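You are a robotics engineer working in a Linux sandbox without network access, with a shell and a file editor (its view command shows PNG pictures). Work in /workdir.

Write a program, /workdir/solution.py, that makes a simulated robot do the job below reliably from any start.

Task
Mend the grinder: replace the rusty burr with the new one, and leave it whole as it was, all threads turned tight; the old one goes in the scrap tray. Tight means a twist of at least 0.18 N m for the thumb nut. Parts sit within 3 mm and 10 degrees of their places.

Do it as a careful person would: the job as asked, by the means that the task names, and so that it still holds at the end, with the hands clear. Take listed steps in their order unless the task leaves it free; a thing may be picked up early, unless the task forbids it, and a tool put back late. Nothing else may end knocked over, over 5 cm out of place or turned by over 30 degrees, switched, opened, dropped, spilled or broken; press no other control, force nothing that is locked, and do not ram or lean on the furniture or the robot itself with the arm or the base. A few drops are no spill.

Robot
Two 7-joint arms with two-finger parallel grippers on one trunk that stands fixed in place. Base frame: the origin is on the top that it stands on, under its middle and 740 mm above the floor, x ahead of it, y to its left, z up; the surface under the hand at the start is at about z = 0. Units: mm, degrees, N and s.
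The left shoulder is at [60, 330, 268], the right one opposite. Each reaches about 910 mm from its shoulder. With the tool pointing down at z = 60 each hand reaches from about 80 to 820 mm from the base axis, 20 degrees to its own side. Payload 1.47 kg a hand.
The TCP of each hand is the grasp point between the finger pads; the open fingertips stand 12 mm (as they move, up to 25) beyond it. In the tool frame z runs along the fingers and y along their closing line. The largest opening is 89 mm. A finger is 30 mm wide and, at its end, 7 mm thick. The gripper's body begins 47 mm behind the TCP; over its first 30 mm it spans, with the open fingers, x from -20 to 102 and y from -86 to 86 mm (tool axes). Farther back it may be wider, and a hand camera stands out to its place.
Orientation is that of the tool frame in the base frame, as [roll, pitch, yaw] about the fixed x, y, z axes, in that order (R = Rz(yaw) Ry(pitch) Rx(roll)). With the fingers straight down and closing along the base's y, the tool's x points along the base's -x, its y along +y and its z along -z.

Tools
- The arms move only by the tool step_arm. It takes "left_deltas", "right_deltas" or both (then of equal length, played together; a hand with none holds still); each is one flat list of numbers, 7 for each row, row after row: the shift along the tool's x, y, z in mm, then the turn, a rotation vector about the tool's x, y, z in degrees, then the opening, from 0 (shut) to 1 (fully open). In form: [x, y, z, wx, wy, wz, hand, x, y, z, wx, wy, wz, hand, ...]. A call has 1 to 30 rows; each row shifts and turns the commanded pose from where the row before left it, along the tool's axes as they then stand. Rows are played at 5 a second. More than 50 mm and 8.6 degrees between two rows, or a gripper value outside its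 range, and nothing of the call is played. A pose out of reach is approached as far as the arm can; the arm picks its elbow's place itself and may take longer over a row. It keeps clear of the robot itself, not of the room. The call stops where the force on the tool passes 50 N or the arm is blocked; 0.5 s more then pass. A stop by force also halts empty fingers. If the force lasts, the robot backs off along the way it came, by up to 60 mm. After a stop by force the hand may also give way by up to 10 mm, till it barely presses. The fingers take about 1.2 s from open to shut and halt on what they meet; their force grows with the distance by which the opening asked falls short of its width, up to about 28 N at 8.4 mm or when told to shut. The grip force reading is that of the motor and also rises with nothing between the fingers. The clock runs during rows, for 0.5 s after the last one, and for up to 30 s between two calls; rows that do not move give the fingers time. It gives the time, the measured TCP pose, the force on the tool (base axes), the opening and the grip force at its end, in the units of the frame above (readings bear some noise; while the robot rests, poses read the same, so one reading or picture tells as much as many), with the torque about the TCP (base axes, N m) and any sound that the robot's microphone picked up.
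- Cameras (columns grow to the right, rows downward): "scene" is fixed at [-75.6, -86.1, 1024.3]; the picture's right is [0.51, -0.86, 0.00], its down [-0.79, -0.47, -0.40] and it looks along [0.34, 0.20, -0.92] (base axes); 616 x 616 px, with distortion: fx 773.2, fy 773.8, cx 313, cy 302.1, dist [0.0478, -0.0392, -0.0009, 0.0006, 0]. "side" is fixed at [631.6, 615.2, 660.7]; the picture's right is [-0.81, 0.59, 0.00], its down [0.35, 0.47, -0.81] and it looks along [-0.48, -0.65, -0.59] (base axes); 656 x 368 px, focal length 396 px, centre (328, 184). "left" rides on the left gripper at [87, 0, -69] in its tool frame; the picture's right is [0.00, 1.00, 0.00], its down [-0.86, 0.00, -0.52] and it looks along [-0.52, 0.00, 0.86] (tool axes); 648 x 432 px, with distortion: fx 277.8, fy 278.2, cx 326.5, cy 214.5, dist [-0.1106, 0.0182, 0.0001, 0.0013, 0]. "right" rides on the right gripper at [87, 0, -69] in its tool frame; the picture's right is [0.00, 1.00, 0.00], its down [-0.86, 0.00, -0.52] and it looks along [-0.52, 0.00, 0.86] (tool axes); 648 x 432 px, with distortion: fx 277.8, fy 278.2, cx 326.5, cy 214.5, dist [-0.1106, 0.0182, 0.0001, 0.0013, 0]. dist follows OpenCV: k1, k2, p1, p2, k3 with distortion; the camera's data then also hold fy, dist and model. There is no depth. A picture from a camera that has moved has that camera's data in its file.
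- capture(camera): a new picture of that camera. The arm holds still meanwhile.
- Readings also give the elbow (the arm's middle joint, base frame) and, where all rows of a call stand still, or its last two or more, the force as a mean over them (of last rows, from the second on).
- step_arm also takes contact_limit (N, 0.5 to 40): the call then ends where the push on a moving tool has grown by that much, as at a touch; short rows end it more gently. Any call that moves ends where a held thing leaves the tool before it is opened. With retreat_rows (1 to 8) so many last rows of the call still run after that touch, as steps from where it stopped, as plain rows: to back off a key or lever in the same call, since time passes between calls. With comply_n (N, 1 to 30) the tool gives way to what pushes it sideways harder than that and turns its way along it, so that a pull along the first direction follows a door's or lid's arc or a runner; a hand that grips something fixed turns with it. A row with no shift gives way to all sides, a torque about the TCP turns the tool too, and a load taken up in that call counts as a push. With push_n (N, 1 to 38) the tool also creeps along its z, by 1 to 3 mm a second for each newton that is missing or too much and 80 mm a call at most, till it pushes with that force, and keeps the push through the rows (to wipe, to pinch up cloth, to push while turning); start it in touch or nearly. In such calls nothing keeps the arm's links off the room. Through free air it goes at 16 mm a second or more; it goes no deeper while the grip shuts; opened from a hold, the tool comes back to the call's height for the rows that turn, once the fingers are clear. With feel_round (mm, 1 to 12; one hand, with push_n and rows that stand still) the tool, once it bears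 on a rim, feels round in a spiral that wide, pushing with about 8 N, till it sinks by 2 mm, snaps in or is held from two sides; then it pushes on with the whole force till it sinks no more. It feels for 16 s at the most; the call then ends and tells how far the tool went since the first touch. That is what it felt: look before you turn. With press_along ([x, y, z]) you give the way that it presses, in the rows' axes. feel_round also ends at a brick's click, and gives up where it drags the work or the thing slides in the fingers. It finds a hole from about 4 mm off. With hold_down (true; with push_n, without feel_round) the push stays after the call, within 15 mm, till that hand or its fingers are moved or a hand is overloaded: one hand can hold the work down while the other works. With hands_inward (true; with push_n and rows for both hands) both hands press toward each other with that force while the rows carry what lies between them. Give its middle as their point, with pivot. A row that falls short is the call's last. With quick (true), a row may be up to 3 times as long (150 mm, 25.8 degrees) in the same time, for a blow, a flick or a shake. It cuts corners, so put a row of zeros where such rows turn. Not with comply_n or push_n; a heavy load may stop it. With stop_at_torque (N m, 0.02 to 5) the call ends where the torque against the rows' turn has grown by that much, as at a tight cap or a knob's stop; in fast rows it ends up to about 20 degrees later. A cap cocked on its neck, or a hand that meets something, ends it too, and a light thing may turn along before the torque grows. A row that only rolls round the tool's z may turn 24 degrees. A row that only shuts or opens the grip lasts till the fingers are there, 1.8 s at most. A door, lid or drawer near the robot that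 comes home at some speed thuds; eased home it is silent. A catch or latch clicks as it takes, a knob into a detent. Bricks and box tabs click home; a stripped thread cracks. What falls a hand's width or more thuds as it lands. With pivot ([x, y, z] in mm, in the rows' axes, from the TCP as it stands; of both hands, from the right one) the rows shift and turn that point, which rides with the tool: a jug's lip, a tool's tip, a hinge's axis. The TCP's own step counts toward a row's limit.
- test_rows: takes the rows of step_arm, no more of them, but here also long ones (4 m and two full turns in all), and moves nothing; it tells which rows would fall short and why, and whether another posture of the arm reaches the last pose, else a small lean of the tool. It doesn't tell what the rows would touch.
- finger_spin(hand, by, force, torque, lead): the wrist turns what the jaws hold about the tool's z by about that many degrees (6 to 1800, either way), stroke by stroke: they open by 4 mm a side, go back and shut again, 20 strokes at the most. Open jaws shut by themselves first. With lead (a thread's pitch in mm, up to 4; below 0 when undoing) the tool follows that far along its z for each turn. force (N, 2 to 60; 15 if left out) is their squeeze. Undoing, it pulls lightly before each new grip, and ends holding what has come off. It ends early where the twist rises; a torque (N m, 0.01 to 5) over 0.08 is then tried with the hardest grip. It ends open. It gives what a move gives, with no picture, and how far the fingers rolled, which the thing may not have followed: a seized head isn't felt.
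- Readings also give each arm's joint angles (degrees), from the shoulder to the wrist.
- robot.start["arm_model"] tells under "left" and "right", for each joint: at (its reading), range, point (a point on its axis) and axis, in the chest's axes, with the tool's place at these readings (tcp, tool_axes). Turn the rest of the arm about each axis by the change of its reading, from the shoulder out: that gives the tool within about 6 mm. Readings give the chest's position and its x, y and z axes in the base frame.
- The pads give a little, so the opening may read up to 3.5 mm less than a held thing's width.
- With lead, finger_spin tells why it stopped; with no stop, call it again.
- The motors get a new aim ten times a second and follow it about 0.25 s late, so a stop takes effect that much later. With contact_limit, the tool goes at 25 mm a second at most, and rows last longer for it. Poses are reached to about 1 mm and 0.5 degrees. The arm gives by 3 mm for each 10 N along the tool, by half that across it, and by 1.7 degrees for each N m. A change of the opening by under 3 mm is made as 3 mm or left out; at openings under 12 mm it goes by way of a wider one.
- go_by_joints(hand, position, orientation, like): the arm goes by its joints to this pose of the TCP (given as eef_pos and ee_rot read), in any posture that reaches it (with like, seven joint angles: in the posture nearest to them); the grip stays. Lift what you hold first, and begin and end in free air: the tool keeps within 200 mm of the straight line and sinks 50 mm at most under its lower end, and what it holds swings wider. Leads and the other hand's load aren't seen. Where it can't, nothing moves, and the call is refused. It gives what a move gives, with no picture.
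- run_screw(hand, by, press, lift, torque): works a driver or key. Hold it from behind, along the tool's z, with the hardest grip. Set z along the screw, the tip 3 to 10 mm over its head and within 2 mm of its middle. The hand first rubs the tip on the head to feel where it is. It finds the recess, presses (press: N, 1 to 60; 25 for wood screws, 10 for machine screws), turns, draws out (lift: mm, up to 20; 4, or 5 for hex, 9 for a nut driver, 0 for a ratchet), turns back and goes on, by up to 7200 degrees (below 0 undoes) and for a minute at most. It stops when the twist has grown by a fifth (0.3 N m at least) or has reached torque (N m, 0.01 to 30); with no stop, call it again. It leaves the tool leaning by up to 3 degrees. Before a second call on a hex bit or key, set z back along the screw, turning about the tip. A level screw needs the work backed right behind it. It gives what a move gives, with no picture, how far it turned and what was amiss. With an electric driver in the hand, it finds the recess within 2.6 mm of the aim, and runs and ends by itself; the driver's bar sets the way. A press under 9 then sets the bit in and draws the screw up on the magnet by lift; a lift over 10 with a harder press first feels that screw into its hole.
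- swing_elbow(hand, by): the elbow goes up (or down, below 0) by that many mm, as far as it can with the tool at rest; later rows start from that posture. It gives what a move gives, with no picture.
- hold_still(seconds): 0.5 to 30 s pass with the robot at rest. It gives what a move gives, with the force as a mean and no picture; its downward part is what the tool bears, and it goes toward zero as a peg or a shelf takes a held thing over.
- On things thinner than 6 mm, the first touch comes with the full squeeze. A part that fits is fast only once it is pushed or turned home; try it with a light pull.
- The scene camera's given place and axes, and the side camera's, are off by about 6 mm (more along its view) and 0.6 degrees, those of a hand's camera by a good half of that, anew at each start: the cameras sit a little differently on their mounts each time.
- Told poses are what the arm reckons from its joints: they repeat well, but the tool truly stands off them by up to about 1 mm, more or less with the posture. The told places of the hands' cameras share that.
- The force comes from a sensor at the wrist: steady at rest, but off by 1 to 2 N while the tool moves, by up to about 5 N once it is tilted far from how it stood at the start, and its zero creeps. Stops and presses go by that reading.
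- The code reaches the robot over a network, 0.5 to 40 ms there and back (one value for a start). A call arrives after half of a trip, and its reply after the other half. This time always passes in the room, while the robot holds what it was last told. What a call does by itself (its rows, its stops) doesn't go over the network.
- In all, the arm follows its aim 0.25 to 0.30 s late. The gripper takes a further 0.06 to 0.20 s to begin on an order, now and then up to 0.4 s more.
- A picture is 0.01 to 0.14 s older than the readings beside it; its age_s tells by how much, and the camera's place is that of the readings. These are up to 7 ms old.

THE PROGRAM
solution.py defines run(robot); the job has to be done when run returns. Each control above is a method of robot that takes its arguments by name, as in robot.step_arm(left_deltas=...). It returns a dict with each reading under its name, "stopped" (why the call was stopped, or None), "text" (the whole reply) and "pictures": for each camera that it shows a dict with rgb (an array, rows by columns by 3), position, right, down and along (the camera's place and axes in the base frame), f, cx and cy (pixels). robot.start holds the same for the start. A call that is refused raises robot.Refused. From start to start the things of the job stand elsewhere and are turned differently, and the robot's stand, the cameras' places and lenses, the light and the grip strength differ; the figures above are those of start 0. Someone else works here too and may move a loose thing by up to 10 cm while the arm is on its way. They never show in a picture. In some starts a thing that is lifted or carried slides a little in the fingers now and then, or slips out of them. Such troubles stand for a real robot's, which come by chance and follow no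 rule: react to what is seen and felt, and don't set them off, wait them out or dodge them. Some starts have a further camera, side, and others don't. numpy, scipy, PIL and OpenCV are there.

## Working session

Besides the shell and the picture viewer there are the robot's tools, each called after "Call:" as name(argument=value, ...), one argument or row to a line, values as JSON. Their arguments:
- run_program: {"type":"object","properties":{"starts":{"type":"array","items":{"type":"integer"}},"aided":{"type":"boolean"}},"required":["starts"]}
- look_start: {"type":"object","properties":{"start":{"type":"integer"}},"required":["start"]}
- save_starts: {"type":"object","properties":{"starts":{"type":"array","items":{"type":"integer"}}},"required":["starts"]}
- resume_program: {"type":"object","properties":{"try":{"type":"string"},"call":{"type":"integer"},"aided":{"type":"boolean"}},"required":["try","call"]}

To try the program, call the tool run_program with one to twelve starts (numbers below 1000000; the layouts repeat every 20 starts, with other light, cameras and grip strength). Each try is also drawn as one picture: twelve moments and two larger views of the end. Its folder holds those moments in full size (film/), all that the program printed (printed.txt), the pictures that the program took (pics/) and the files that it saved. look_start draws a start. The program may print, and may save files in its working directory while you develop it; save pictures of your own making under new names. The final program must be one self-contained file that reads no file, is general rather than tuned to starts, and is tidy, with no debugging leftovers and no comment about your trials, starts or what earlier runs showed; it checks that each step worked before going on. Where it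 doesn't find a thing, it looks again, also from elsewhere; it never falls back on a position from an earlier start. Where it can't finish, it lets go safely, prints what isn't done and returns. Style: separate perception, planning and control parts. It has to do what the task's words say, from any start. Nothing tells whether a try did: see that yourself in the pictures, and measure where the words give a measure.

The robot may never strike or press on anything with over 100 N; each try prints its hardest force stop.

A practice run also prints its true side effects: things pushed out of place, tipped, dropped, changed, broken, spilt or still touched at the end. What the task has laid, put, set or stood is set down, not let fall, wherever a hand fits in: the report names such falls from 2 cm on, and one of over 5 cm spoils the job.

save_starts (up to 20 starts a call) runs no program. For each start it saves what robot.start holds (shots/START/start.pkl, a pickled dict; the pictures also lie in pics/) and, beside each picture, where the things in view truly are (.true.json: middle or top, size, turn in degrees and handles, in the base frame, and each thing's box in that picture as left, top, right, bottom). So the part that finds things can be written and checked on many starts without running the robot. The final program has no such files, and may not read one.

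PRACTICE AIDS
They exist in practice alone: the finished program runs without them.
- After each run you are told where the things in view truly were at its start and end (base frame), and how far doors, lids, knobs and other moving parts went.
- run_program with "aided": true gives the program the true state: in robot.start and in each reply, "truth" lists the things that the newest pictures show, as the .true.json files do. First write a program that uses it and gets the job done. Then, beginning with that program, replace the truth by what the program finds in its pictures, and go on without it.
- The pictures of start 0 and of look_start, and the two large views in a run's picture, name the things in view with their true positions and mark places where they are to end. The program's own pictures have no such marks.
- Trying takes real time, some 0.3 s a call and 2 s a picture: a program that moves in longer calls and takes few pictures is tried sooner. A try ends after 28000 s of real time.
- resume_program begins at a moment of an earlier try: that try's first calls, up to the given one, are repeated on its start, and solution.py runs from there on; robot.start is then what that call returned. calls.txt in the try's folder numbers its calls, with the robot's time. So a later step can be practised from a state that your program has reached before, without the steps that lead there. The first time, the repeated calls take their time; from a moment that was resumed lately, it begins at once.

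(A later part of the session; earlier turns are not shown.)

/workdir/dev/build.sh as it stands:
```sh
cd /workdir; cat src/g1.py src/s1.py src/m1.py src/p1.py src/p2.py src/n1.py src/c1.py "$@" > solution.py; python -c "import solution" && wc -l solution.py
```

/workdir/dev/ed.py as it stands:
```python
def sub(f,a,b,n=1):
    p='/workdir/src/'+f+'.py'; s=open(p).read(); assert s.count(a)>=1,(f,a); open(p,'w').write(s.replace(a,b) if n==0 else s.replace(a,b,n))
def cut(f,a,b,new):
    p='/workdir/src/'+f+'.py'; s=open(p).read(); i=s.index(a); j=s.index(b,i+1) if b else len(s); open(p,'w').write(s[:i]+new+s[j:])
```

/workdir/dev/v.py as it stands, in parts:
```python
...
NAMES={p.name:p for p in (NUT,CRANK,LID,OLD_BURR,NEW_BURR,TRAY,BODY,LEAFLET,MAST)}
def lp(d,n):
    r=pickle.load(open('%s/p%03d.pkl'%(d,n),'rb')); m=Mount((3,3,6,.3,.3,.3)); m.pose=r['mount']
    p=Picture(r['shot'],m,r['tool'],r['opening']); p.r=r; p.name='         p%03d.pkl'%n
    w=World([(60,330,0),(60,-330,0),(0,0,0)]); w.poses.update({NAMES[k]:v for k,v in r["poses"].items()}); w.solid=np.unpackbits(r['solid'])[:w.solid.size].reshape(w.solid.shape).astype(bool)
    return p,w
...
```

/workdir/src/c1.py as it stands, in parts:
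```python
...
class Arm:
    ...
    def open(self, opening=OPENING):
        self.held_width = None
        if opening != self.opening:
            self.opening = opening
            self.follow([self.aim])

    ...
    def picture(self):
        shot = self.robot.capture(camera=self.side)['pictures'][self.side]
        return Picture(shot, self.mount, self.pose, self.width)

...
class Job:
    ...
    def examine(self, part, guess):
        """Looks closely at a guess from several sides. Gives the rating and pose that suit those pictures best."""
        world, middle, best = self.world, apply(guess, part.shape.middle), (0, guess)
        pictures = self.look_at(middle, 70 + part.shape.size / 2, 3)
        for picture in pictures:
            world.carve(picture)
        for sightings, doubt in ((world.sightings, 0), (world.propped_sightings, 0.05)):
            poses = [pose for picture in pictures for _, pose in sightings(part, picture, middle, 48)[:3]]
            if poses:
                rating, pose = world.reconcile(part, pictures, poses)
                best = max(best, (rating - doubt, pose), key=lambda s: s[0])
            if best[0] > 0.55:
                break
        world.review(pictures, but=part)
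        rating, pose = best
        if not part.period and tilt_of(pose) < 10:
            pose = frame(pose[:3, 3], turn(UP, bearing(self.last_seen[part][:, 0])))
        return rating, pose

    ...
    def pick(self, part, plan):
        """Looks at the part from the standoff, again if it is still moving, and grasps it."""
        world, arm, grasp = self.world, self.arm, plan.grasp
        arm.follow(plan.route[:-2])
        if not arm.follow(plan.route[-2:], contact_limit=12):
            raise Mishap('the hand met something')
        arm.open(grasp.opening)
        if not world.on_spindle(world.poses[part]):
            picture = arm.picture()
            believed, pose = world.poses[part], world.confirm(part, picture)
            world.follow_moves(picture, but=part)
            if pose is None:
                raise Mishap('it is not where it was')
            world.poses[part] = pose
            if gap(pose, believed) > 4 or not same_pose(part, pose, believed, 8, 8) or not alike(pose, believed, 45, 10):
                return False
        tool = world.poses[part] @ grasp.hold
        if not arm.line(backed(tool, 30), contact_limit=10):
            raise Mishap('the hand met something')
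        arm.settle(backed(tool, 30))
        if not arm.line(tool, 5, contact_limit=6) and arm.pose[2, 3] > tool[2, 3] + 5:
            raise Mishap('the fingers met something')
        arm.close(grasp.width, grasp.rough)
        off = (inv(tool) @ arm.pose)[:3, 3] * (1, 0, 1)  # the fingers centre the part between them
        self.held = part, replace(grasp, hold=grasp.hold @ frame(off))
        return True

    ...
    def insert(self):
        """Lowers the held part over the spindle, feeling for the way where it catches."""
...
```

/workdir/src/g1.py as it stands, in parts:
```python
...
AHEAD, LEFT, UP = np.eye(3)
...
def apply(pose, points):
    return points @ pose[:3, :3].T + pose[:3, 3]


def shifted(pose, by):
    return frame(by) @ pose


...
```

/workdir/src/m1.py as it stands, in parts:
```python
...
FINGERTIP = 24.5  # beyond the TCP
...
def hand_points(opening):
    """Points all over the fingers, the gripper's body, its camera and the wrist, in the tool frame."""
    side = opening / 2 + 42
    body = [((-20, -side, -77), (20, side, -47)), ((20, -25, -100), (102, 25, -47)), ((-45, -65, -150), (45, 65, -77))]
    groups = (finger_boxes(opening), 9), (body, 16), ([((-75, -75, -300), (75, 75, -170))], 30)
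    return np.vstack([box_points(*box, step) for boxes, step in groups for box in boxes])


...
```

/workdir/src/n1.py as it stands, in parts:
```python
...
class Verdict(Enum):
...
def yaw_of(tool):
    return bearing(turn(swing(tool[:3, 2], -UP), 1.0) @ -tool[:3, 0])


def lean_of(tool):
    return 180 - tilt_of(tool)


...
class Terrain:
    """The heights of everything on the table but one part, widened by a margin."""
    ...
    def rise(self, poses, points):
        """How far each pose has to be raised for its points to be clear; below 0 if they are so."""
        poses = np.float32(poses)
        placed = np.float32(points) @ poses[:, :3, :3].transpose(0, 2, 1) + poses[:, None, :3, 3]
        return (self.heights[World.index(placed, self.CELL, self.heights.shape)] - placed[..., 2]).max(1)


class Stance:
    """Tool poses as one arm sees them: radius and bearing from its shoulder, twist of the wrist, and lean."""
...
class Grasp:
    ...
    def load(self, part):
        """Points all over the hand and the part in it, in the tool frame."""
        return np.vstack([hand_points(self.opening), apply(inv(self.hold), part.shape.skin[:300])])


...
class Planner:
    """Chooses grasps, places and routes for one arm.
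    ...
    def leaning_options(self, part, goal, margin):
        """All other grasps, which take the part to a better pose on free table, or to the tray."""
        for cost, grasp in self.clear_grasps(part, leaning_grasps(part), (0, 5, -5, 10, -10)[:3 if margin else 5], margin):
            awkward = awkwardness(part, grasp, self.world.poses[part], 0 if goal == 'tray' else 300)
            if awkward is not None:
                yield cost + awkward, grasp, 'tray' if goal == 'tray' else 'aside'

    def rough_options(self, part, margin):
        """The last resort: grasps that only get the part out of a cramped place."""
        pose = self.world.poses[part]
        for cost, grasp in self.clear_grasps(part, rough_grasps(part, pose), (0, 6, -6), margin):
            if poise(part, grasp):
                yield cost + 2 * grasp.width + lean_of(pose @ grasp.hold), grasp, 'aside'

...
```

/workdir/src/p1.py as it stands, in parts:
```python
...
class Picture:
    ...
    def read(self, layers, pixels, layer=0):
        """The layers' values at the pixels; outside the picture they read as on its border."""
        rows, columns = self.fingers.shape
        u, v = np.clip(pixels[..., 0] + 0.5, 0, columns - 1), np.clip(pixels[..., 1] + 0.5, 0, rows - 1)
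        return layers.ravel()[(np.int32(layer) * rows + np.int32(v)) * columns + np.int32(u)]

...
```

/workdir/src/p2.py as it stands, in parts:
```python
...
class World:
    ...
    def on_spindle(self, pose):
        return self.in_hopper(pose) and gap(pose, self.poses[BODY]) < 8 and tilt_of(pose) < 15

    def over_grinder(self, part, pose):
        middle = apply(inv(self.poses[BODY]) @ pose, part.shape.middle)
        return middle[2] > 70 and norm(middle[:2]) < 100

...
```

```bash
cd /workdir; cat src/n1.py
```

```text
# ---------------------------------------------------------------------------- planning

DOWN = np.diag([-1.0, 1.0, -1.0])
REACH = (180, 700)  # from the shoulder
MAX_TWIST, MAX_LEAN = 160, 60
STANDOFF = 45  # how far before a grasp the hand stops to look


class Verdict(Enum):
    FREE = 'the arm can follow the path'
    OTHER_WAY = 'it cannot, but may get to its end by another'
    BARRED = 'it cannot be at its end'


def pointing_down(at, yaw):
    return frame(at, turn(UP, yaw) @ DOWN)


def swing(start, end):
    """The rotation vector that takes one direction to another by the shortest way."""
    return unit(np.cross(start, end)) * math.degrees(math.acos(np.clip(start @ end, -1, 1)))


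def yaw_of(tool):
    return bearing(turn(swing(tool[:3, 2], -UP), 1.0) @ -tool[:3, 0])


def lean_of(tool):
    return 180 - tilt_of(tool)


def backed(tool, distance=STANDOFF):
    return tool @ frame(-distance * UP)


def between(start, end, shift=45.0, angle=8.0):
    """Poses along the straight way after start, in steps no longer than these."""
    motion = end[:3, 3] - start[:3, 3]
    rotation = Rotation.from_matrix(start[:3, :3].T @ end[:3, :3]).as_rotvec(degrees=True)
    count = math.ceil(max(norm(motion) / shift, norm(rotation) / angle, 1))
    return [frame(start[:3, 3] + motion * k / count, start[:3, :3] @ turn(rotation, k / count)) for k in range(1, count + 1)]


class Terrain:
    """The heights of everything on the table but one part, widened by a margin."""

    CELL = 2.5

    def __init__(self, world, margin, but=None, least=0):
        heights = np.maximum(world.heights(self.CELL, but), least)
        self.heights = swell(heights, margin / self.CELL) if margin else heights

    def rise(self, poses, points):
        """How far each pose has to be raised for its points to be clear; below 0 if they are so."""
        poses = np.float32(poses)
        placed = np.float32(points) @ poses[:, :3, :3].transpose(0, 2, 1) + poses[:, None, :3, 3]
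        return (self.heights[World.index(placed, self.CELL, self.heights.shape)] - placed[..., 2]).max(1)


class Stance:
    """Tool poses as one arm sees them: radius and bearing from its shoulder, twist of the wrist, and lean."""

    def __init__(self, shoulder):
        self.shoulder = np.array([shoulder[0], shoulder[1], 0.0])
        self.side = 1 if shoulder[1] > 0 else -1

    def strain(self, tool):
        """How far the wrist is from the twist round which it has the most room: its camera away from the other arm."""
        return abs(self.twist(tool) - 60 * self.side)

    def aloft(self, radius, inward, twist=0):
        """A pose high over the table, at an angle inward from straight ahead of the shoulder."""
        return self.twisted(self.shoulder + radius * heading(-self.side * inward) + 400 * UP, twist)

    def crowding(self, tool):
        """By how much the hand, its wrist or its camera come too near the other arm's column or the mast."""
        points, radii = apply(tool, np.array([(0, 0, -60), (0, 0, -240), (95, 0, -70)])), np.array([60, 60, 25])
        posts = (self.shoulder * (1, -1, 1), 100), (0 * UP, 50)
        return max(0, *((radii + radius - norm((points - post)[:, :2], axis=1)).max() for post, radius in posts))

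    def radius(self, point):
        return norm((point - self.shoulder)[..., :2], axis=-1)

    def twist(self, tool):
        return wrap(yaw_of(tool) - bearing(tool[:3, 3] - self.shoulder) - 180)

    def twisted(self, at, twist):
        return pointing_down(at, twist + bearing(at - self.shoulder) + 180)

    def within(self, tool):
        return REACH[0] <= self.radius(backed(tool, 125)[:3, 3]) <= REACH[1] and abs(self.twist(tool)) <= MAX_TWIST

    def encode(self, tool):
        at = tool[:3, 3]
        return np.array([self.radius(at), bearing(at - self.shoulder), self.twist(tool), *swing(-UP, tool[:3, 2])[:2]])

    def decode(self, code):
        tool = self.twisted(self.shoulder + code[0] * heading(code[1]), code[2])
        return frame(tool[:3, 3], turn([*code[3:], 0], 1.0) @ tool[:3, :3])

    def tracks(self, start, goal):
        """Level ways from start to goal that turn the tool on the way, first, last, or in mid reach."""
        a, b = self.encode(start), self.encode(goal)
        middle = [440, 0.4 * (a[1] + b[1])]
        for stops in ([], [[*a[:2], *b[2:]]], [[*b[:2], *a[2:]]], [[*middle, a[2], 0, 0], [*middle, b[2], 0, 0]]):
            codes, track = np.array([a, *stops, b]), [self.decode(a)]
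            for p, q in zip(codes, codes[1:]):
                count = 1 + int(max(gap(self.decode(p), self.decode(q)) / 36, norm([(q - p)[1:3].sum(), *(q - p)[3:]]) / 7.8))
                track += [self.decode(p + (q - p) * k / count) for k in range(1, count + 1)]
            yield track

    def routes(self, start, goal, points, terrain, low):
        """Ways over the terrain: as low as is safe, or else level with the higher end."""
        ends = start[2, 3], goal[2, 3]
        for track in self.tracks(start, goal):
            need = ndimage.maximum_filter1d(terrain.rise(track, points), 3) + (12 if low else 25)
            need = np.maximum(need, min(ends) if low else max(ends))
            need[[0, -1]] = np.maximum(need[[0, -1]], ends)
            heights = np.minimum(np.maximum.accumulate(need), np.maximum.accumulate(need[::-1])[::-1])
            if gap(start, goal) < 8 and len(track) < 3:
                stops = [start, goal]
            else:
                stops = [start] + [shifted(pose, z * UP) for pose, z in zip(track, heights)] + [goal]
            yield [pose for a, b in zip(stops, stops[1:]) if abs(a - b).max() > 1e-3 for pose in between(a, b, angle=8.4)]


@dataclass
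class Grasp:
    hold: np.ndarray  # the tool in the part's frame
    width: float
    slack: float = 17  # by how much the fingers open wider than that
    attitude: np.ndarray = None  # only of a rough grasp, in which the part may turn: its upward direction when taken

    @property
    def rough(self):
        return self.attitude is not None

    @property
    def opening(self):
        return round(self.width + self.slack)

    def load(self, part):
        """Points all over the hand and the part in it, in the tool frame."""
        return np.vstack([hand_points(self.opening), apply(inv(self.hold), part.shape.skin[:300])])


def working_grasps(part):
    step = {0: 45, 90: 90, 360: 180}[part.period]
    return [Grasp(pointing_down(part.grip * UP, yaw), part.width) for yaw in range(0, 360, step)]


@lru_cache(maxsize=None)
def leaning_grasps(part):
    """Grasps across the part's necks and ends from all sides, except where the hand would meet the part elsewhere."""
    yaws, grasps = range(0, 360, 15), []
    holds = [(frame(middle, turn(UP, yaw) @ turn(LEFT, pitch) @ DOWN), width)
             for (middle, width), yaw, pitch in product(part.necks, yaws, range(-176, 181, 8))]
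    holds += [(frame(axes=turn(UP, yaw)) @ frame(middle, turn(LEFT, slant - 90) @ turn(UP, roll)), width)
              for (middle, width, slant), yaw, roll in product(part.ends, yaws, (90, -90))]
    for hold, width in holds:
        hold = backed(hold, FINGERTIP - 7)
        x, y, z = apply(inv(hold), part.shape.skin[:800]).T
        beside = (abs(x) < 16) & (abs(y) > width / 2 + 1.5) & (abs(y) < width / 2 + 32) & (z < FINGERTIP + 1)
        if not beside.any() and z.min() > -40:
            grasps.append(Grasp(hold, width))
    return grasps


def rough_grasps(part, pose):
    """Grasps at any angle to the part as it lies, for cramped places."""
    points = apply(pose, part.shape.skin[:500])
    middles = [middle for middle, *_ in part.necks] + [part.shape.skin.mean(0), 7 * UP]
    for middle, yaw, lean in product(middles, range(0, 360, 15), (0, 15, -15, 35, -35)):
        tool = backed(frame(apply(pose, np.array(middle)), turn(UP, yaw) @ turn(LEFT, lean) @ DOWN), FINGERTIP - 7)
        x, y, z = apply(inv(tool), points).T
        across = y[(abs(x) < 15) & (z < FINGERTIP)]
        if len(across) > 20 and np.ptp(across) < 70 and z.min() > -40:
            hold = inv(pose) @ tool @ frame(LEFT * (across.min() + across.max()) / 2)
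            yield Grasp(hold, round(np.ptp(across)) + 1, attitude=pose[2, :3])


def poise(part, grasp):
    """How the grasp can set the part down: (0, tool) upright or (1, tool) lying, with its middle over the origin."""
    back = -grasp.hold[:3, 2]
    side = unit(back * (1, 1, 0))
    rests = [(0, UP, spare) for spare in np.linspace(0, part.topple, 3)]
    if grasp.rough:
        rests = [(1, grasp.attitude, 0)]
    elif part is LID:
        rests.append((1, UP, 66))  # from there it still falls flat
    else:
        for roll, pitch in part.rests[:2 if part.period == 360 else 1]:
            up = (turn(LEFT, pitch) @ turn(AHEAD, roll))[2]
            rests += [(1, up if roll else up[2] * UP + norm(up[:2]) * side, spare) for spare in (0, 15)]
    for stage, up, spare in rests:
        towards = swing(up, back)
        up = turn(unit(towards), min(spare, norm(towards))) @ up
        pose = frame(axes=turn(swing(up, UP), 1.0))
        pose[:3, 3] = -apply(pose, part.shape.middle) * (1, 1, 0) - UP * (apply(pose, part.shape.skin[:3000])[:, 2].min() - 0.5)
        tool = pose @ grasp.hold
        hand = apply(tool, hand_points(grasp.opening))
        dip = max(0, np.max(np.where(hand_points(grasp.opening)[:, 2] > -30, 1, 10) - hand[:, 2]))
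        if lean_of(tool) <= MAX_LEAN and dip <= 6:
            return stage, shifted(tool, dip * UP)
    return None


def awkwardness(part, grasp, pose, lying=300):
    """The cost of taking the part from this pose by a leaning grasp and setting it down; None if that cannot be done."""
    ending = poise(part, grasp)
    if ending is None:
        return None
    stage, tool = ending
    leans = lean_of(pose @ grasp.hold), lean_of(tool)
    skew = abs(90 - math.degrees(math.acos(np.clip((pose @ grasp.hold)[2, 1], -1, 1))))
    return max(leans) + sum(leans) / 4 + 2 * skew * (part is not LID) + (lying if stage else 2 * tilt_of(tool @ inv(grasp.hold)))


@dataclass
class Plan:
    grasp: Grasp
    goal: str
    route: list  # to the standoff before the grasp


class Planner:
    """Chooses grasps, places and routes for one arm.

    verdict tells of a path whether the arm can follow it, main is the stance of the arm that does the job,
    and failures are the tool poses of grasps that did not work.
    """

    def __init__(self, world, stance, verdict, main, failures):
        self.world, self.stance, self.verdict, self.main, self.failures = world, stance, verdict, main, failures

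    def route(self, start, goal, part=None, grasp=None, before=(), after=()):
        """A path between two tool poses that the arm can follow between two other paths, or None."""
        terrain = Terrain(self.world, 22, but=part, least=LOOSE_HEIGHT)
        points = grasp.load(part) if grasp else hand_points(OPENING)
        for low in (True,) if grasp else (False, True):
            for path in self.stance.routes(start, goal, points, terrain, low):
                verdict = self.verdict([*before, *path, *after])
                if verdict is not Verdict.OTHER_WAY:
                    return path if verdict is Verdict.FREE else None
        return None

    def way_out(self, part, grasp, start):
        """A short level path that takes the held part from under whatever overhangs it."""
        shifts = sorted(disc(45, 5), key=norm)
        tools = [shifted(start, shift + 4 * UP) for shift in shifts]
        rises = Terrain(self.world, 2.5, but=part).rise(tools, apply(inv(grasp.hold), part.shape.skin[:400]))
        if rises[0] < 20 or rises.min() > 0 or self.world.over_grinder(part, start @ inv(grasp.hold)):
            return []
        return [tools[0], *between(tools[0], tools[np.argmax(rises <= 0)], 5)]

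    def viewpoints(self, start, point, height, earlier=()):
        """Tool poses above the point, those first that see it freely and from a new side."""
        outward = unit((point - self.stance.shoulder) * (1, 1, 0))
        radius, grinder = self.stance.radius(point), self.world.poses.get(BODY)
        at = point + height * UP + outward * (np.clip(radius, 260, 640) - radius)
        tools = [self.stance.twisted(at + shift, twist) for twist in range(-150, 151, 25)
                 for shift in (0 * UP, -70 * outward if radius > 330 else 70 * outward)]
        rises = np.maximum(Terrain(self.world, 15).rise(tools, hand_points(OPENING)) + 20, 0)
        rated = []
        for tool, rise in zip(tools, rises):
            tool = shifted(tool, rise * UP)
            apart = min([100] + [abs(wrap(yaw_of(tool) - yaw_of(other))) for other in earlier])
            hidden = grinder is not None and point[2] < 70 and self.world.grinder().shape.hides(
                apply(inv(grinder), point[None]), apply(inv(grinder) @ tool, np.array([87, 0, -69])))[0]
            turning = abs(self.stance.twist(tool) - self.stance.twist(start))
            cost = turning / 5 - apart + rise / 2 + 200 * hidden + 2 * self.stance.crowding(tool)
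            rated.append((cost + 0.6 * norm((tool[:3, 3] - at)[:2]), tool))
        return [tool for _, tool in sorted(rated, key=lambda r: r[0])]

    def free_places(self, part, start, room, headroom):
        """The best places on the table for the part, with their costs."""
        world, grinder, here = self.world, self.world.poses[BODY][:3, 3], self.world.poses[part]
        places = world.places(grinder, 520, 20)
        cells = World.index(places, 5, room.shape)
        lacks = [abs(stance.radius(places) - 430) - 140 for stance in (self.stance, self.main)]
        lacks += [160 - places[:, 0], 210 - norm(places, axis=1), 100 - headroom[cells], 2 * (45 + part.shape.size / 3 - room[cells])]
        if not world.over_grinder(part, here):
            lacks.append(80 - norm((places - here[:3, 3])[:, :2], axis=1))
        costs = norm(places - grinder, axis=1) + norm((places - start[:3, 3])[:, :2], axis=1) / 4 + 5 * np.maximum(lacks, 0).sum(0)
        return [(costs[k], places[k]) for k in np.argsort(costs)[:120]]

    def regrasp_costs(self, part, grasp, tools):
        """For a part that is set down lying by these tool poses: whether it could not be stood up from there."""
        rest = tools[0] @ inv(grasp.hold)
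        rated = [(awkwardness(part, other, rest), other) for other in leaning_grasps(part) if lean_of(rest @ other.hold) <= MAX_LEAN]
        terrain, costs = Terrain(self.world, 15, but=part), np.full(len(tools), 300)
        for _, other in sorted((r for r in rated if r[0] is not None), key=lambda r: r[0])[:2]:
            later = tools @ inv(grasp.hold) @ other.hold
            easy = [self.main.within(tool) and not self.main.crowding(tool) for tool in later]
            costs[easy & (terrain.rise(later, hand_points(other.opening)) < 5)] = 0
        return costs

    def spots(self, part, grasp, start):
        """Tool poses that set the part down on free table, the best first."""
        stance, (stage, tool), heights = self.stance, poise(part, grasp), self.world.heights(5, but=part)
        room, headroom = (5 * cv2.distanceTransform(np.uint8(heights < level), cv2.DIST_L2, 5) for level in (1, 100))
        options = [(cost, frame(place, turn(UP, yaw)) @ tool)
                   for cost, place in self.free_places(part, start, room, headroom) for yaw in range(0, 360, 30)]
        options = [(cost + 4 * stance.crowding(tool), tool) for cost, tool in options if stance.within(tool)]
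        if not options:
            return []
        costs, tools = map(np.array, zip(*options))
        outline = apply(inv(grasp.hold), part.shape.skin[:100]) @ tools[:, :3, :3].transpose(0, 2, 1) + tools[:, None, :3, 3]
        costs += 10 * np.maximum(45 - room[World.index(outline, 5, room.shape)].min(1), 0)
        blocked, cramped = (Terrain(self.world, margin, but=part).rise(tools, grasp.load(part)) > 1 for margin in (10, 30))
        twists = np.array([stance.twist(tool) for tool in tools])
        costs += 100 * cramped + abs(twists - stance.twist(start)) / 5 + np.maximum(abs(twists) - 110, 0)
        if stage and not grasp.rough:
            costs += self.regrasp_costs(part, grasp, tools)
        return self.varied(tools[k] for k in np.argsort(costs) if not blocked[k])

    @staticmethod
    def varied(tools):
        chosen = []
        for tool in islice(tools, 600):
            if all(gap(tool, other) > 90 or abs(wrap(yaw_of(tool) - yaw_of(other))) > 50 for other in chosen):
                chosen.append(tool)
        return chosen

    def effort(self, tool, start):
        """The cost of bringing the hand from start to this pose: twisting, and nearness to its limits."""
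        twist = self.stance.twist(tool)
        return abs(twist - self.stance.twist(start)) / 4 + max(0, abs(twist) - 110) + 4 * self.stance.crowding(tool)

    def tray_spots(self, part, grasp, start):
        tray, tool = self.world.poses[TRAY], poise(part, grasp)[1]
        offsets = np.array(list(product((0, -15, 15, -30, 30), (0, -15, 15), [TRAY_FLOOR])))
        tools = [tray @ frame(offset, turn(UP, yaw)) @ tool for offset in offsets for yaw in range(0, 360, 30)]
        rises = Terrain(self.world, 8, but=part).rise(tools, grasp.load(part))
        tools = [tool for tool, rise in zip(tools, rises) if rise <= 2 and self.stance.within(tool)]
        return self.varied(sorted(tools, key=lambda tool: gap(tool @ inv(grasp.hold), tray) + self.effort(tool, start) / 2))

    def seats(self, part, grasp, start):
        """Tool poses that seat the part in the grinder; the lid, if it can, as it was."""
        options = []
        for yaw in range(0, 360, part.period or 45):
            tool = self.world.seat(part) @ frame(axes=turn(UP, yaw)) @ grasp.hold
            if self.stance.within(tool):
                cost = self.effort(tool, start) + 100 * (part is LID and yaw != 0) + (part is NUT) * self.stance.strain(tool)
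                options.append((cost, tool))
        return [tool for _, tool in sorted(options, key=lambda option: option[0])]

    def delivery(self, part, grasp, goal, start, before=(), tries=8):
        """The path that carries the part to just above its goal, and the tool pose there; or None."""
        targets = {'aside': self.spots, 'tray': self.tray_spots, 'seat': self.seats}[goal](part, grasp, start)
        for target in targets[:tries]:
            above = shifted(target, UP * (SPINDLE_TIP + 12 - part.seat if goal == 'seat' else LOOSE_HEIGHT + 12))
            path = self.route(start, above, part, grasp, before, [target, backed(target, 80)])
            if path is not None:
                return path, target
        return None

    def clear_grasps(self, part, grasps, shifts, margin=2.5):
        """Those grasps that the hand has room for, with a cost for lack of room.

        Where need be they are raised a little off the table, opened less wide or shifted sideways.
        """
        pose = self.world.poses[part]
        tight, roomy = Terrain(self.world, margin, but=part), Terrain(self.world, 15, but=part)
        for grasp in grasps:
            if lean_of(pose @ grasp.hold) > MAX_LEAN or not self.stance.within(pose @ grasp.hold):
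                continue
            for shift, slack in product(shifts, (grasp.slack, 9) if margin else (9, 5)):
                tool = pose @ grasp.hold @ frame(shift * AHEAD)
                points = (swept_points if grasp.rough else hand_points)(round(grasp.width + slack))
                rise = tight.rise([backed(tool, distance) for distance in (0, 15, 30, STANDOFF)], points).max()
                rise = max(0, rise + 0.6 * margin, tight.rise([tool], points[points[:, 2] < -30])[0] + 8)
                if rise <= 5:
                    tool = shifted(tool, rise * UP)
                    cost = 60 * (roomy.rise([tool], points)[0] > 0) + 5 * rise + 6 * (abs(shift) + grasp.slack - slack)
                    yield cost, replace(grasp, hold=inv(pose) @ tool, slack=slack)
                    break

    def first_feasible(self, part, options, start, tries):
        """The cheapest of the options (cost, grasp, goal) that the arm can both take and deliver."""
        rated, tried = [], []
        for cost, grasp, goal in options:
            tool = self.world.poses[part] @ grasp.hold
            failed = sum(alike(tool, other, 30, 25) for other in self.failures)
            rated.append((cost + self.effort(tool, start) + 120 * failed, tool, grasp, goal))
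        for _, tool, grasp, goal in sorted(rated, key=lambda option: option[0]):
            if len(tried) >= tries or any(alike(tool, other, 30, 14) for other in tried):
                continue
            tried.append(tool)
            route = self.route(start, backed(tool), after=[tool])
            if route is not None and self.delivery(part, grasp, goal, tool, [*route, tool], tries=4):
                return Plan(grasp, goal, route)
        return None

    def direct_options(self, part, goal):
        """Grasps from straight above, which can take an upright part all the way."""
        pose = self.world.poses[part]
        for cost, grasp in self.clear_grasps(part, working_grasps(part) if tilt_of(pose) < 10 else [], [0]):
            if part is LID and goal == 'seat':
                seated = self.world.seat(part) @ grasp.hold
                cost += 3 * self.effort(seated, seated)
            if part is NUT and self.world.on_spindle(pose):
                cost += self.stance.strain(pose @ grasp.hold)
            yield cost, grasp, goal

    def leaning_options(self, part, goal, margin):
        """All other grasps, which take the part to a better pose on free table, or to the tray."""
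        for cost, grasp in self.clear_grasps(part, leaning_grasps(part), (0, 5, -5, 10, -10)[:3 if margin else 5], margin):
            awkward = awkwardness(part, grasp, self.world.poses[part], 0 if goal == 'tray' else 300)
            if awkward is not None:
                yield cost + awkward, grasp, 'tray' if goal == 'tray' else 'aside'

    def rough_options(self, part, margin):
        """The last resort: grasps that only get the part out of a cramped place."""
        pose = self.world.poses[part]
        for cost, grasp in self.clear_grasps(part, rough_grasps(part, pose), (0, 6, -6), margin):
            if poise(part, grasp):
                yield cost + 2 * grasp.width + lean_of(pose @ grasp.hold), grasp, 'aside'

    def plan(self, part, goal, start):
        """The first plan that works, by ever less handy grasps and in the end with no room to spare; or None."""
        tiers = [(self.direct_options(part, goal), 8)]
        for margin in (2.5, 0):
            tiers += [(self.leaning_options(part, goal, margin), 40), (self.rough_options(part, margin), 20)]
        return next(filter(None, (self.first_feasible(part, options, start, tries) for options, tries in tiers)), None)
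```

```bash
cd /workdir; cat dev/tail.py; echo -----; cat dev/drop2.py; echo -----; cat dev/v.py; echo ----; ls dev; python - <<'E'
import pickle
for r in pickle.load(open('tmp/hopper.pkl','rb')): print(r[:3], r[3][:3,3].round(1), r[3][:3,2].round(2))
E
```

```text
# ======== dev only
import pickle, time, traceback
_log=open('log.txt','w'); _n=[0]; _T={}; _J=[None]
_NAMES={'thumb nut':NUT,'grinder crank':CRANK,'hopper lid':LID,'rusty burr':OLD_BURR,'new burr':NEW_BURR}
def L(*a): print('%6.1f'%_t[0],*a,file=_log,flush=True)
_t=[0.]
def P(p): return '[%.1f %.1f %.1f y%.0f t%.0f]'%(*p[:3,3],bearing(p[:,0]),tilt_of(p))
def Q(p): return '[%.1f %.1f %.1f y%.0f l%.0f]'%(*p[:3,3],yaw_of(p),lean_of(p))
def _s(v):
    if isinstance(v,np.ndarray): return P(v) if v.shape==(4,4) else str(v.round(1))
    if isinstance(v,Grasp): return ''
    if isinstance(v,Part): return v.name
    if isinstance(v,(float,np.floating)): return '%.2f'%v
    if isinstance(v,Plan): return 'Plan(%s hold%s w%.0f+%.0f%s n%d)'%(v.goal,Q(v.grasp.hold),v.grasp.width,v.grasp.slack,' ROUGH'*v.grasp.rough,len(v.route))
    if isinstance(v,(list,tuple)): return '('+' '.join(_s(x) for x in v[:3])+')'
    if isinstance(v,Picture): return 'pic%d'%getattr(v,'n',-1)
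    return str(v)[:60]
def _trace(cls,name):
    f=getattr(cls,name)
    def g(self,*a,**k):
        t0=time.process_time()
        try: r=f(self,*a,**k)
        except Exception as e: L(name,*map(_s,a),'RAISED',repr(e)); raise
        L(name,*map(_s,a),'->',_s(r),'cpu%.1f'%(time.process_time()-t0)); return r
    setattr(cls,name,g)
for _c,_ns in ((World,'sightings sighting_on_spindle reconcile agreed place_grinder follow_moves block'),(Planner,'plan way_out'),(Job,'find examine pick carry lower set_down insert stroke unscrew start_thread tighten on_thread calibrate park swap_arms free_hand check_tray')):
    for _m in _ns.split():
        if hasattr(_c,_m): _trace(_c,_m)
_judge=Evidence.judge; _lastj=[0]
def _j2(self,*a): _lastj[0]=_judge(self,*a); return _lastj[0]
Evidence.judge=_j2
_conf=World.confirm
def _c2(self,part,pic):
    b=self.poses[part]; r=_conf(self,part,pic); t=[_T.get(n) for n,p in _NAMES.items() if p is part]
    e='' if r is None or not t or not t[0] else 'true-seen %s yaw %s tilt %s'%((np.array(t[0]['centre'])-apply(r,part.shape.middle)).round(1),t[0]['yaw'],t[0]['tilt'])
    L('confirm',part.name,_s(pic),_s(b),'->',_s(r),'%.2f'%_lastj[0],e); return r
World.confirm=_c2
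_follow=Arm.follow
def _f2(self,path,**k):
    try: return _follow(self,path,**k)
    finally: L('   f%d'%len(path),k or '',Q(self.pose),'err',(self.pose-path[-1])[:3,3].round(1) if path else '','F',self.force,'Tz',self.torque[2],'w',self.width,'J',np.round(_J[0].robot.last.get(self.side+'_joint angles',[0])).astype(int),(_J[0].robot.last.get('stopped') or '')[:70],_J[0].robot.inhand(self))
Arm.follow=_f2
_pinit=Picture.__init__
def _p2(self,shot,mount,tool=None,opening=0):
    _pinit(self,shot,mount,tool,opening); _n[0]+=1; self.n=_n[0]
    if _J[0]: pickle.dump(dict(shot=shot,mount=mount.pose,tool=tool,opening=opening,truth=dict(_T),poses={p.name:v for p,v in _J[0].world.poses.items()},solid=np.packbits(_J[0].world.solid)),open('p%03d.pkl'%_n[0],'wb'))
    L('picture',_n[0])
Picture.__init__=_p2
class _Robot:
    def __init__(s,r): s.r=r; s.start=r.start; s.Refused=r.Refused; s.last={}; s.tests=0; s.up(r.start)
    def up(s,rep):
        _t[0]=rep.get('t',_t[0])
        for t in rep.get('truth') or []: _T[t['name']]={**_T.get(t['name'],{}),**t}
        if 'heard' in rep.get('text',''): L('HEARD',re.findall('heard.*',rep['text']))
    def inhand(s,arm):
        j=_J[0]
        if not j.held or not _T: return ''
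        part,g=j.held; t=[_T.get(n) for n,p in _NAMES.items() if p is part][0]
        return t and 'true-believed %s tilt %s yaw %s'%((np.array(t['centre'])-apply(arm.pose@inv(g.hold),part.shape.middle)).round(1),t['tilt'],t['yaw'])+(' crank %s %s'%(_T['grinder crank']['centre'],_T['grinder crank']['yaw']) if part is NUT else '')
    def __getattr__(s,n):
        def call(**k):
            rep=getattr(s.r,n)(**k); s.up(rep)
            if n=='test_rows':
                s.tests+=1; m=re.search(r'.{0,60}\(row \d+:.{0,110}',rep['text'])
                if m: L('      test:',m.group(0))
            else: s.last=rep
            if n=='go_by_joints': L(n,k['hand'],rep['stopped'])
            return rep
        return call
def run(robot):
    t0=time.time(); r=_Robot(robot); j=_J[0]=Job(r)
    try: MAIN(j)
    except Exception: L(traceback.format_exc()); print(traceback.format_exc()[-900:])
    print('t %.0f real %.0f cpu %.0f pics %d tests %d'%(_t[0],time.time()-t0,time.process_time(),_n[0],r.tests))
def MAIN(j): j.run()
-----

# ======== dev only: let parts go over the grinder
_rng=[None]; _drops={}; _carry=Job.carry
def _carry2(self,goal):
    part,grasp=self.held; arm=self.arm
    if _rng[0] is None: _rng[0]=np.random.default_rng(int(abs(self.robot.start['pictures']['scene']['position'][0])*10)+SEED)
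    r=_rng[0]; hp=self.held_pose()
    if not _drops.get(part) and tilt_of(hp)<5 and (goal=='seat' or self.world.over_grinder(part,hp)) and r.random()<(PBURR if part.period==90 else POTHER):
        if goal=='seat': _carry(self,goal)
        _drops[part]=1; d=r.uniform(6,45 if part.period==90 else 70)*heading(r.uniform(0,360))
        arm.line(shifted(arm.aim,d)); arm.open(grasp.opening); self.robot.hold_still(seconds=1.0)
        L('DROPPED',part.name,goal,d.round()); raise Mishap('dropped on purpose')
    return _carry(self,goal)
Job.carry=_carry2
SEED,PBURR,POTHER=0,0.8,0.4
-----
# view dumped pictures with the believed poses: python dev/v.py RUNDIR n1 n2 ...
import sys; sys.path.insert(0,'/workdir/dev')
from lib import *
NAMES={p.name:p for p in (NUT,CRANK,LID,OLD_BURR,NEW_BURR,TRAY,BODY,LEAFLET,MAST)}
def lp(d,n):
    r=pickle.load(open('%s/p%03d.pkl'%(d,n),'rb')); m=Mount((3,3,6,.3,.3,.3)); m.pose=r['mount']
    p=Picture(r['shot'],m,r['tool'],r['opening']); p.r=r; p.name='         p%03d.pkl'%n
    w=World([(60,330,0),(60,-330,0),(0,0,0)]); w.poses.update({NAMES[k]:v for k,v in r["poses"].items()}); w.solid=np.unpackbits(r['solid'])[:w.solid.size].reshape(w.solid.shape).astype(bool)
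    return p,w
def draw(p,w):
    im=np.uint8(255*(p.rgb/255.)**.8).copy()
    for part,pose in w.things():
        P,T,W=part.shape.outline(apply(inv(pose),p.eye))
        for q in p.project(apply(pose,P)):
            if abs(q).max()<2000: cv2.circle(im,tuple(np.int32(q*16).tolist()),8,(0,255,0),-1,cv2.LINE_AA,4)
    cv2.putText(im,p.name[9:13],(3,14),0,.5,(255,255,0),1)
    return cv2.resize(im,(648,432)) if im.shape[:2]!=(432,648) else im
if __name__=='__main__':
    d=glob.glob('/workdir/runs/'+sys.argv[1]+'*')[0]
    sheet([draw(*lp(d,int(n))) for n in sys.argv[2:]],2,'/tmp/v.png')
def mapim(w,scale=1.0):
    h=w.heights(2.5); im=cv2.applyColorMap(np.uint8(np.clip(h/320,0,1)**.5*255),cv2.COLORMAP_TURBO)[...,::-1].copy(); im[h==0]=255
    im=np.ascontiguousarray(im[::-1,::-1])
    for x in range(0,800,100): cv2.line(im,(0,im.shape[0]-int((x+100)/2.5)),(8,im.shape[0]-int((x+100)/2.5)),(0,0,0),1)
    for y in range(-600,700,100): cv2.line(im,(im.shape[1]-int((y+700)/2.5),0),(im.shape[1]-int((y+700)/2.5),16 if y==0 else 8),(0,0,0),1)
    return cv2.resize(im,(648,432),interpolation=cv2.INTER_NEAREST)
----
a1.py
a2.py
base.py
build.sh
crop.py
drop.py
drop2.py
e1.py
e10.py
e11.py
e12.py
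e13.py
e14.py
e15.py
e2.py
e3.py
e4.py
e5.py
e6.py
e7.py
e8.py
e9.py
ed.py
eng0.py
h0.py
h1.py
last.py
lay.py
lib.py
met.py
pk2png.py
probe.py
s2.sh
sheet.py
show.sh
slips.py
t1.py
t10.py
t11.py
t12.py
t13.py
t14.py
t15.py
t16.py
t17.py
t18.py
t19.py
t2.py
t20.py
t3.py
t4.py
t5.py
t6.py
t7.py
t8.py
t9.py
tail.py
v.py
('/workdir/runs/040_start125', 18, 'rusty burr') [244.9 259.5 111.8] [-0.99 -0.13 -0.12]
('/workdir/runs/040_start128', 28, 'rusty burr') [194.8  58.3 113.3] [ 0.53  0.83 -0.16]
('/workdir/runs/037_start103', 58, 'rusty burr') [248.  108.2 109.7] [ 0.45  0.89 -0.02]
('/workdir/runs/039_start202', 110, 'new burr') [247.6 272.4 111.4] [-0.9   0.41 -0.11]
```

```bash
cd /workdir; python - <<'E'
exec(open('/workdir/dev/ed.py').read())
sub('c1',"        if not world.on_spindle(world.poses[part]):\n            picture = arm.picture()","        if not world.over_grinder(part, world.poses[part]):\n            picture = arm.picture()")
sub('c1',"""                best = max(best, (rating - doubt, pose), key=lambda s: s[0])
            if best[0] > 0.55:""","""                mirroring = 0.15 * world.over_grinder(part, pose)  # the hopper tints what lies in it
                best = max(best, (rating + mirroring - doubt, pose), key=lambda s: s[0])
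            if best[0] > 0.55:""")
sub('n1',"""                if rise <= 5:
                    tool = shifted(tool, rise * UP)
                    cost = 60 * (roomy.rise([tool], points)[0] > 0) + 5 * rise + 6 * (abs(shift) + grasp.slack - slack)""","""                if rise <= (5 if margin else 10):
                    tool = shifted(tool, min(rise, 5 if margin else 3) * UP)
                    cost = 60 * (roomy.rise([tool], points)[0] > 0) + max(5 * rise, 2 * rise ** 2 - 25)
                    cost += 6 * (abs(shift) + grasp.slack - slack)""")
E
bash dev/build.sh; cat dev/lib.py | head -30; cat > /tmp/t.py <<'E'
import sys; sys.path.insert(0,'/workdir/dev')
from v import *
import time
st=Stance((60,-330))
for d,n,name,pose in pickle.load(open('/workdir/tmp/hopper.pkl','rb')):
    p,w=lp(d,n); part=NAMES[name]; w.poses[part]=pose
    pl=Planner(w,st,lambda p:Verdict.FREE,st,[])
    for margin in (2.5,0):
        t=time.time()
        for kind,opts in (('lean',pl.leaning_options(part,'aside',margin)),('rough',pl.rough_options(part,margin))):
            o=sorted(opts,key=lambda o:o[0])
            print(d[-12:],margin,kind,len(o),'%.1f'%(time.time()-t))
            for c,g,goal in o[:3]:
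                tool=pose@g.hold; tip=apply(g.hold,np.array([0,0,FINGERTIP]))
                r=Terrain(w,0,but=part).rise([tool],hand_points(g.opening))[0]
                print('    cost %.0f lean %.0f yaw %.0f tip'%(c,lean_of(tool),yaw_of(tool)),tip.round(1),'slack',g.slack,'rise left %.1f'%r)
E
python /tmp/t.py
```

```text
1895 solution.py
import os
for _f in os.environ.get('SRC','g1 s1 m1 p1 p2 n1 c1').split(): exec(compile(open('/workdir/src/%s.py'%_f).read(),_f,'exec'))
import pickle,glob,json,time,sys
from PIL import Image
PARTS={'nut':NUT,'crank':CRANK,'lid':LID,'old':OLD_BURR,'new':NEW_BURR,'tray':TRAY}
N={'nut':'thumb nut','crank':'grinder crank','lid':'hopper lid','old':'rusty burr','new':'new burr','tray':'scrap tray'}
def load(f,mounts=None):
    r=pickle.load(open(f,'rb')); k,p=list(r['pictures'].items())[0]; m=(mounts if mounts is not None else {}).setdefault(k,Mount((3,3,6,.3,.3,.3) if k!='scene' else (5,5,10,.6,.6,.6)))
    h=r.get('hand'); P=Picture(p,m,frame(h[1],h[2]),h[3]) if h and h[0]==k else Picture(p,m); P.rep=r; P.cam=k; P.name=f; return P
def overlay(pic,items,size=300,pad=1.3,text=''):
    uvs=[];ws=[]
    for shape,pose in items:
        P,T,W=shape.outline(apply(inv(pose),pic.eye)); uvs.append(pic.project(apply(pose,P))); ws.append(W)
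    uv=np.vstack(uvs); W=np.concatenate(ws); c=(uv.max(0)+uv.min(0))/2; h=min((uv.max(0)-uv.min(0)).max()/2*pad+3,400); k=size/2/h
    A=np.array([[k,0,size/2-k*c[0]],[0,k,size/2-k*c[1]]],float); im=cv2.warpAffine(pic.rgb,A,(size,size),flags=cv2.INTER_CUBIC); im=np.uint8(255*(im/255.)**.8)
    for q,w in zip(uv*k+A[:,2],W): cv2.circle(im,tuple(np.int32(q*16).tolist()),14,(0,255,0) if w==1 else (0,200,255),-1,cv2.LINE_AA,4)
    cv2.putText(im,getattr(pic,'name','')[9:-4]+' '+text,(3,12),0,.4,(255,255,0),1); return im
def sheet(ims,cols,out):
    ims=list(ims)+[np.zeros_like(ims[0])]*(-len(ims)%cols); Image.fromarray(np.vstack([np.hstack(ims[i:i+cols]) for i in range(0,len(ims),cols)])).save(out)
def true_pose(t,k): R=turn(UP,t['yaw']); return frame(np.array(t['centre'])-R@PARTS[k].shape.middle*[1,1,1],R) if k!='tray' else frame((*t['top'][:2],0),R)
def calib(d):
    M={}; cal=[load(f,M) for f in sorted(glob.glob(d+'/*cal.pkl'))]; G0=frame((*cal[0].rep['all']['thumb nut']['centre'][:2],0),turn(UP,-90)); W=grinder_with((LID,CRANK,NUT))
    V=[(p,p.hidden()) for p in cal]; G=fit(W.shape,shifted(G0,[4,-4,0]),V,(10,10,.01,.01,.01,5),10,cal[0].mount); G=fit(W.shape,G,V,(3,3,.01,.01,.01,2),3,cal[0].mount)
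    sc=load(glob.glob(d+'/01_scene.pkl')[0],M); g=fit(W.shape,G,[(sc,sc.hidden())],[.01]*6,14,sc.mount)
    return M,G,G0
040_start125 2.5 lean 0 0.5
040_start125 2.5 rough 0 1.5
040_start125 0 lean 10 0.5
    cost 389 lean 36 yaw 10 tip [ 1.   1.1 37.1] slack 9 rise left 5.7
    cost 433 lean 29 yaw 9 tip [ 3.5  1.8 42.5] slack 5 rise left 6.7
    cost 649 lean 36 yaw -170 tip [ 1.   1.1 37.1] slack 9 rise left 5.7
040_start125 0 rough 8 1.5
    cost 322 lean 15 yaw 165 tip [ 3.6 -1.6  8.7] slack 9 rise left 5.9
    cost 322 lean 15 yaw -15 tip [ 3.6 -1.6  8.7] slack 9 rise left 5.9
    cost 390 lean 15 yaw -150 tip [ 3.1 -1.3 37.6] slack 9 rise left 7.0
040_start128 2.5 lean 0 0.2
040_start128 2.5 rough 0 1.2
040_start128 0 lean 3 0.3
    cost 422 lean 32 yaw -121 tip [ 2.   1.4 37.6] slack 5 rise left 5.5
    cost 661 lean 32 yaw -127 tip [ 3.1  3.6 45.2] slack 9 rise left 6.4
    cost 717 lean 31 yaw -129 tip [ 1.9  2.9 51.1] slack 5 rise left 6.3
040_start128 0 rough 0 1.4
037_start103 2.5 lean 0 0.2
037_start103 2.5 rough 0 1.3
037_start103 0 lean 13 0.3
    cost 318 lean 24 yaw -115 tip [ 1.9  1.3 38. ] slack 5 rise left 1.6
    cost 329 lean 51 yaw -117 tip [-6.2 -0.  33.2] slack 9 rise left 4.4
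    cost 347 lean 53 yaw -110 tip [-6.1 -0.9 33.2] slack 9 rise left 4.0
037_start103 0 rough 3 1.4
    cost 311 lean 15 yaw 90 tip [ 2.4 -1.6 37.3] slack 9 rise left 4.7
    cost 311 lean 15 yaw -90 tip [ 2.4 -1.6 37.3] slack 9 rise left 4.7
    cost 321 lean 15 yaw -105 tip [ 2.4 -0.9 37.5] slack 5 rise left 4.7
039_start202 2.5 lean 0 0.4
039_start202 2.5 rough 0 1.1
039_start202 0 lean 8 0.3
    cost 364 lean 28 yaw -26 tip [ 2.  -1.2 37.8] slack 5 rise left 3.9
    cost 399 lean 35 yaw -27 tip [ 1.  -1.  37.1] slack 5 rise left 5.4
    cost 416 lean 42 yaw -28 tip [-0.1 -0.7 36.6] slack 9 rise left 6.9
039_start202 0 rough 8 1.1
    cost 370 lean 0 yaw 0 tip [4.  0.2 7.3] slack 5 rise left 6.9
    cost 370 lean 0 yaw 180 tip [4.  0.2 7.3] slack 5 rise left 6.9
    cost 400 lean 35 yaw 0 tip [-1.4  4.9 14.5] slack 9 rise left 6.5
```

```bash
cd /workdir; bash dev/build.sh dev/tail.py
```

```text
1972 solution.py
```

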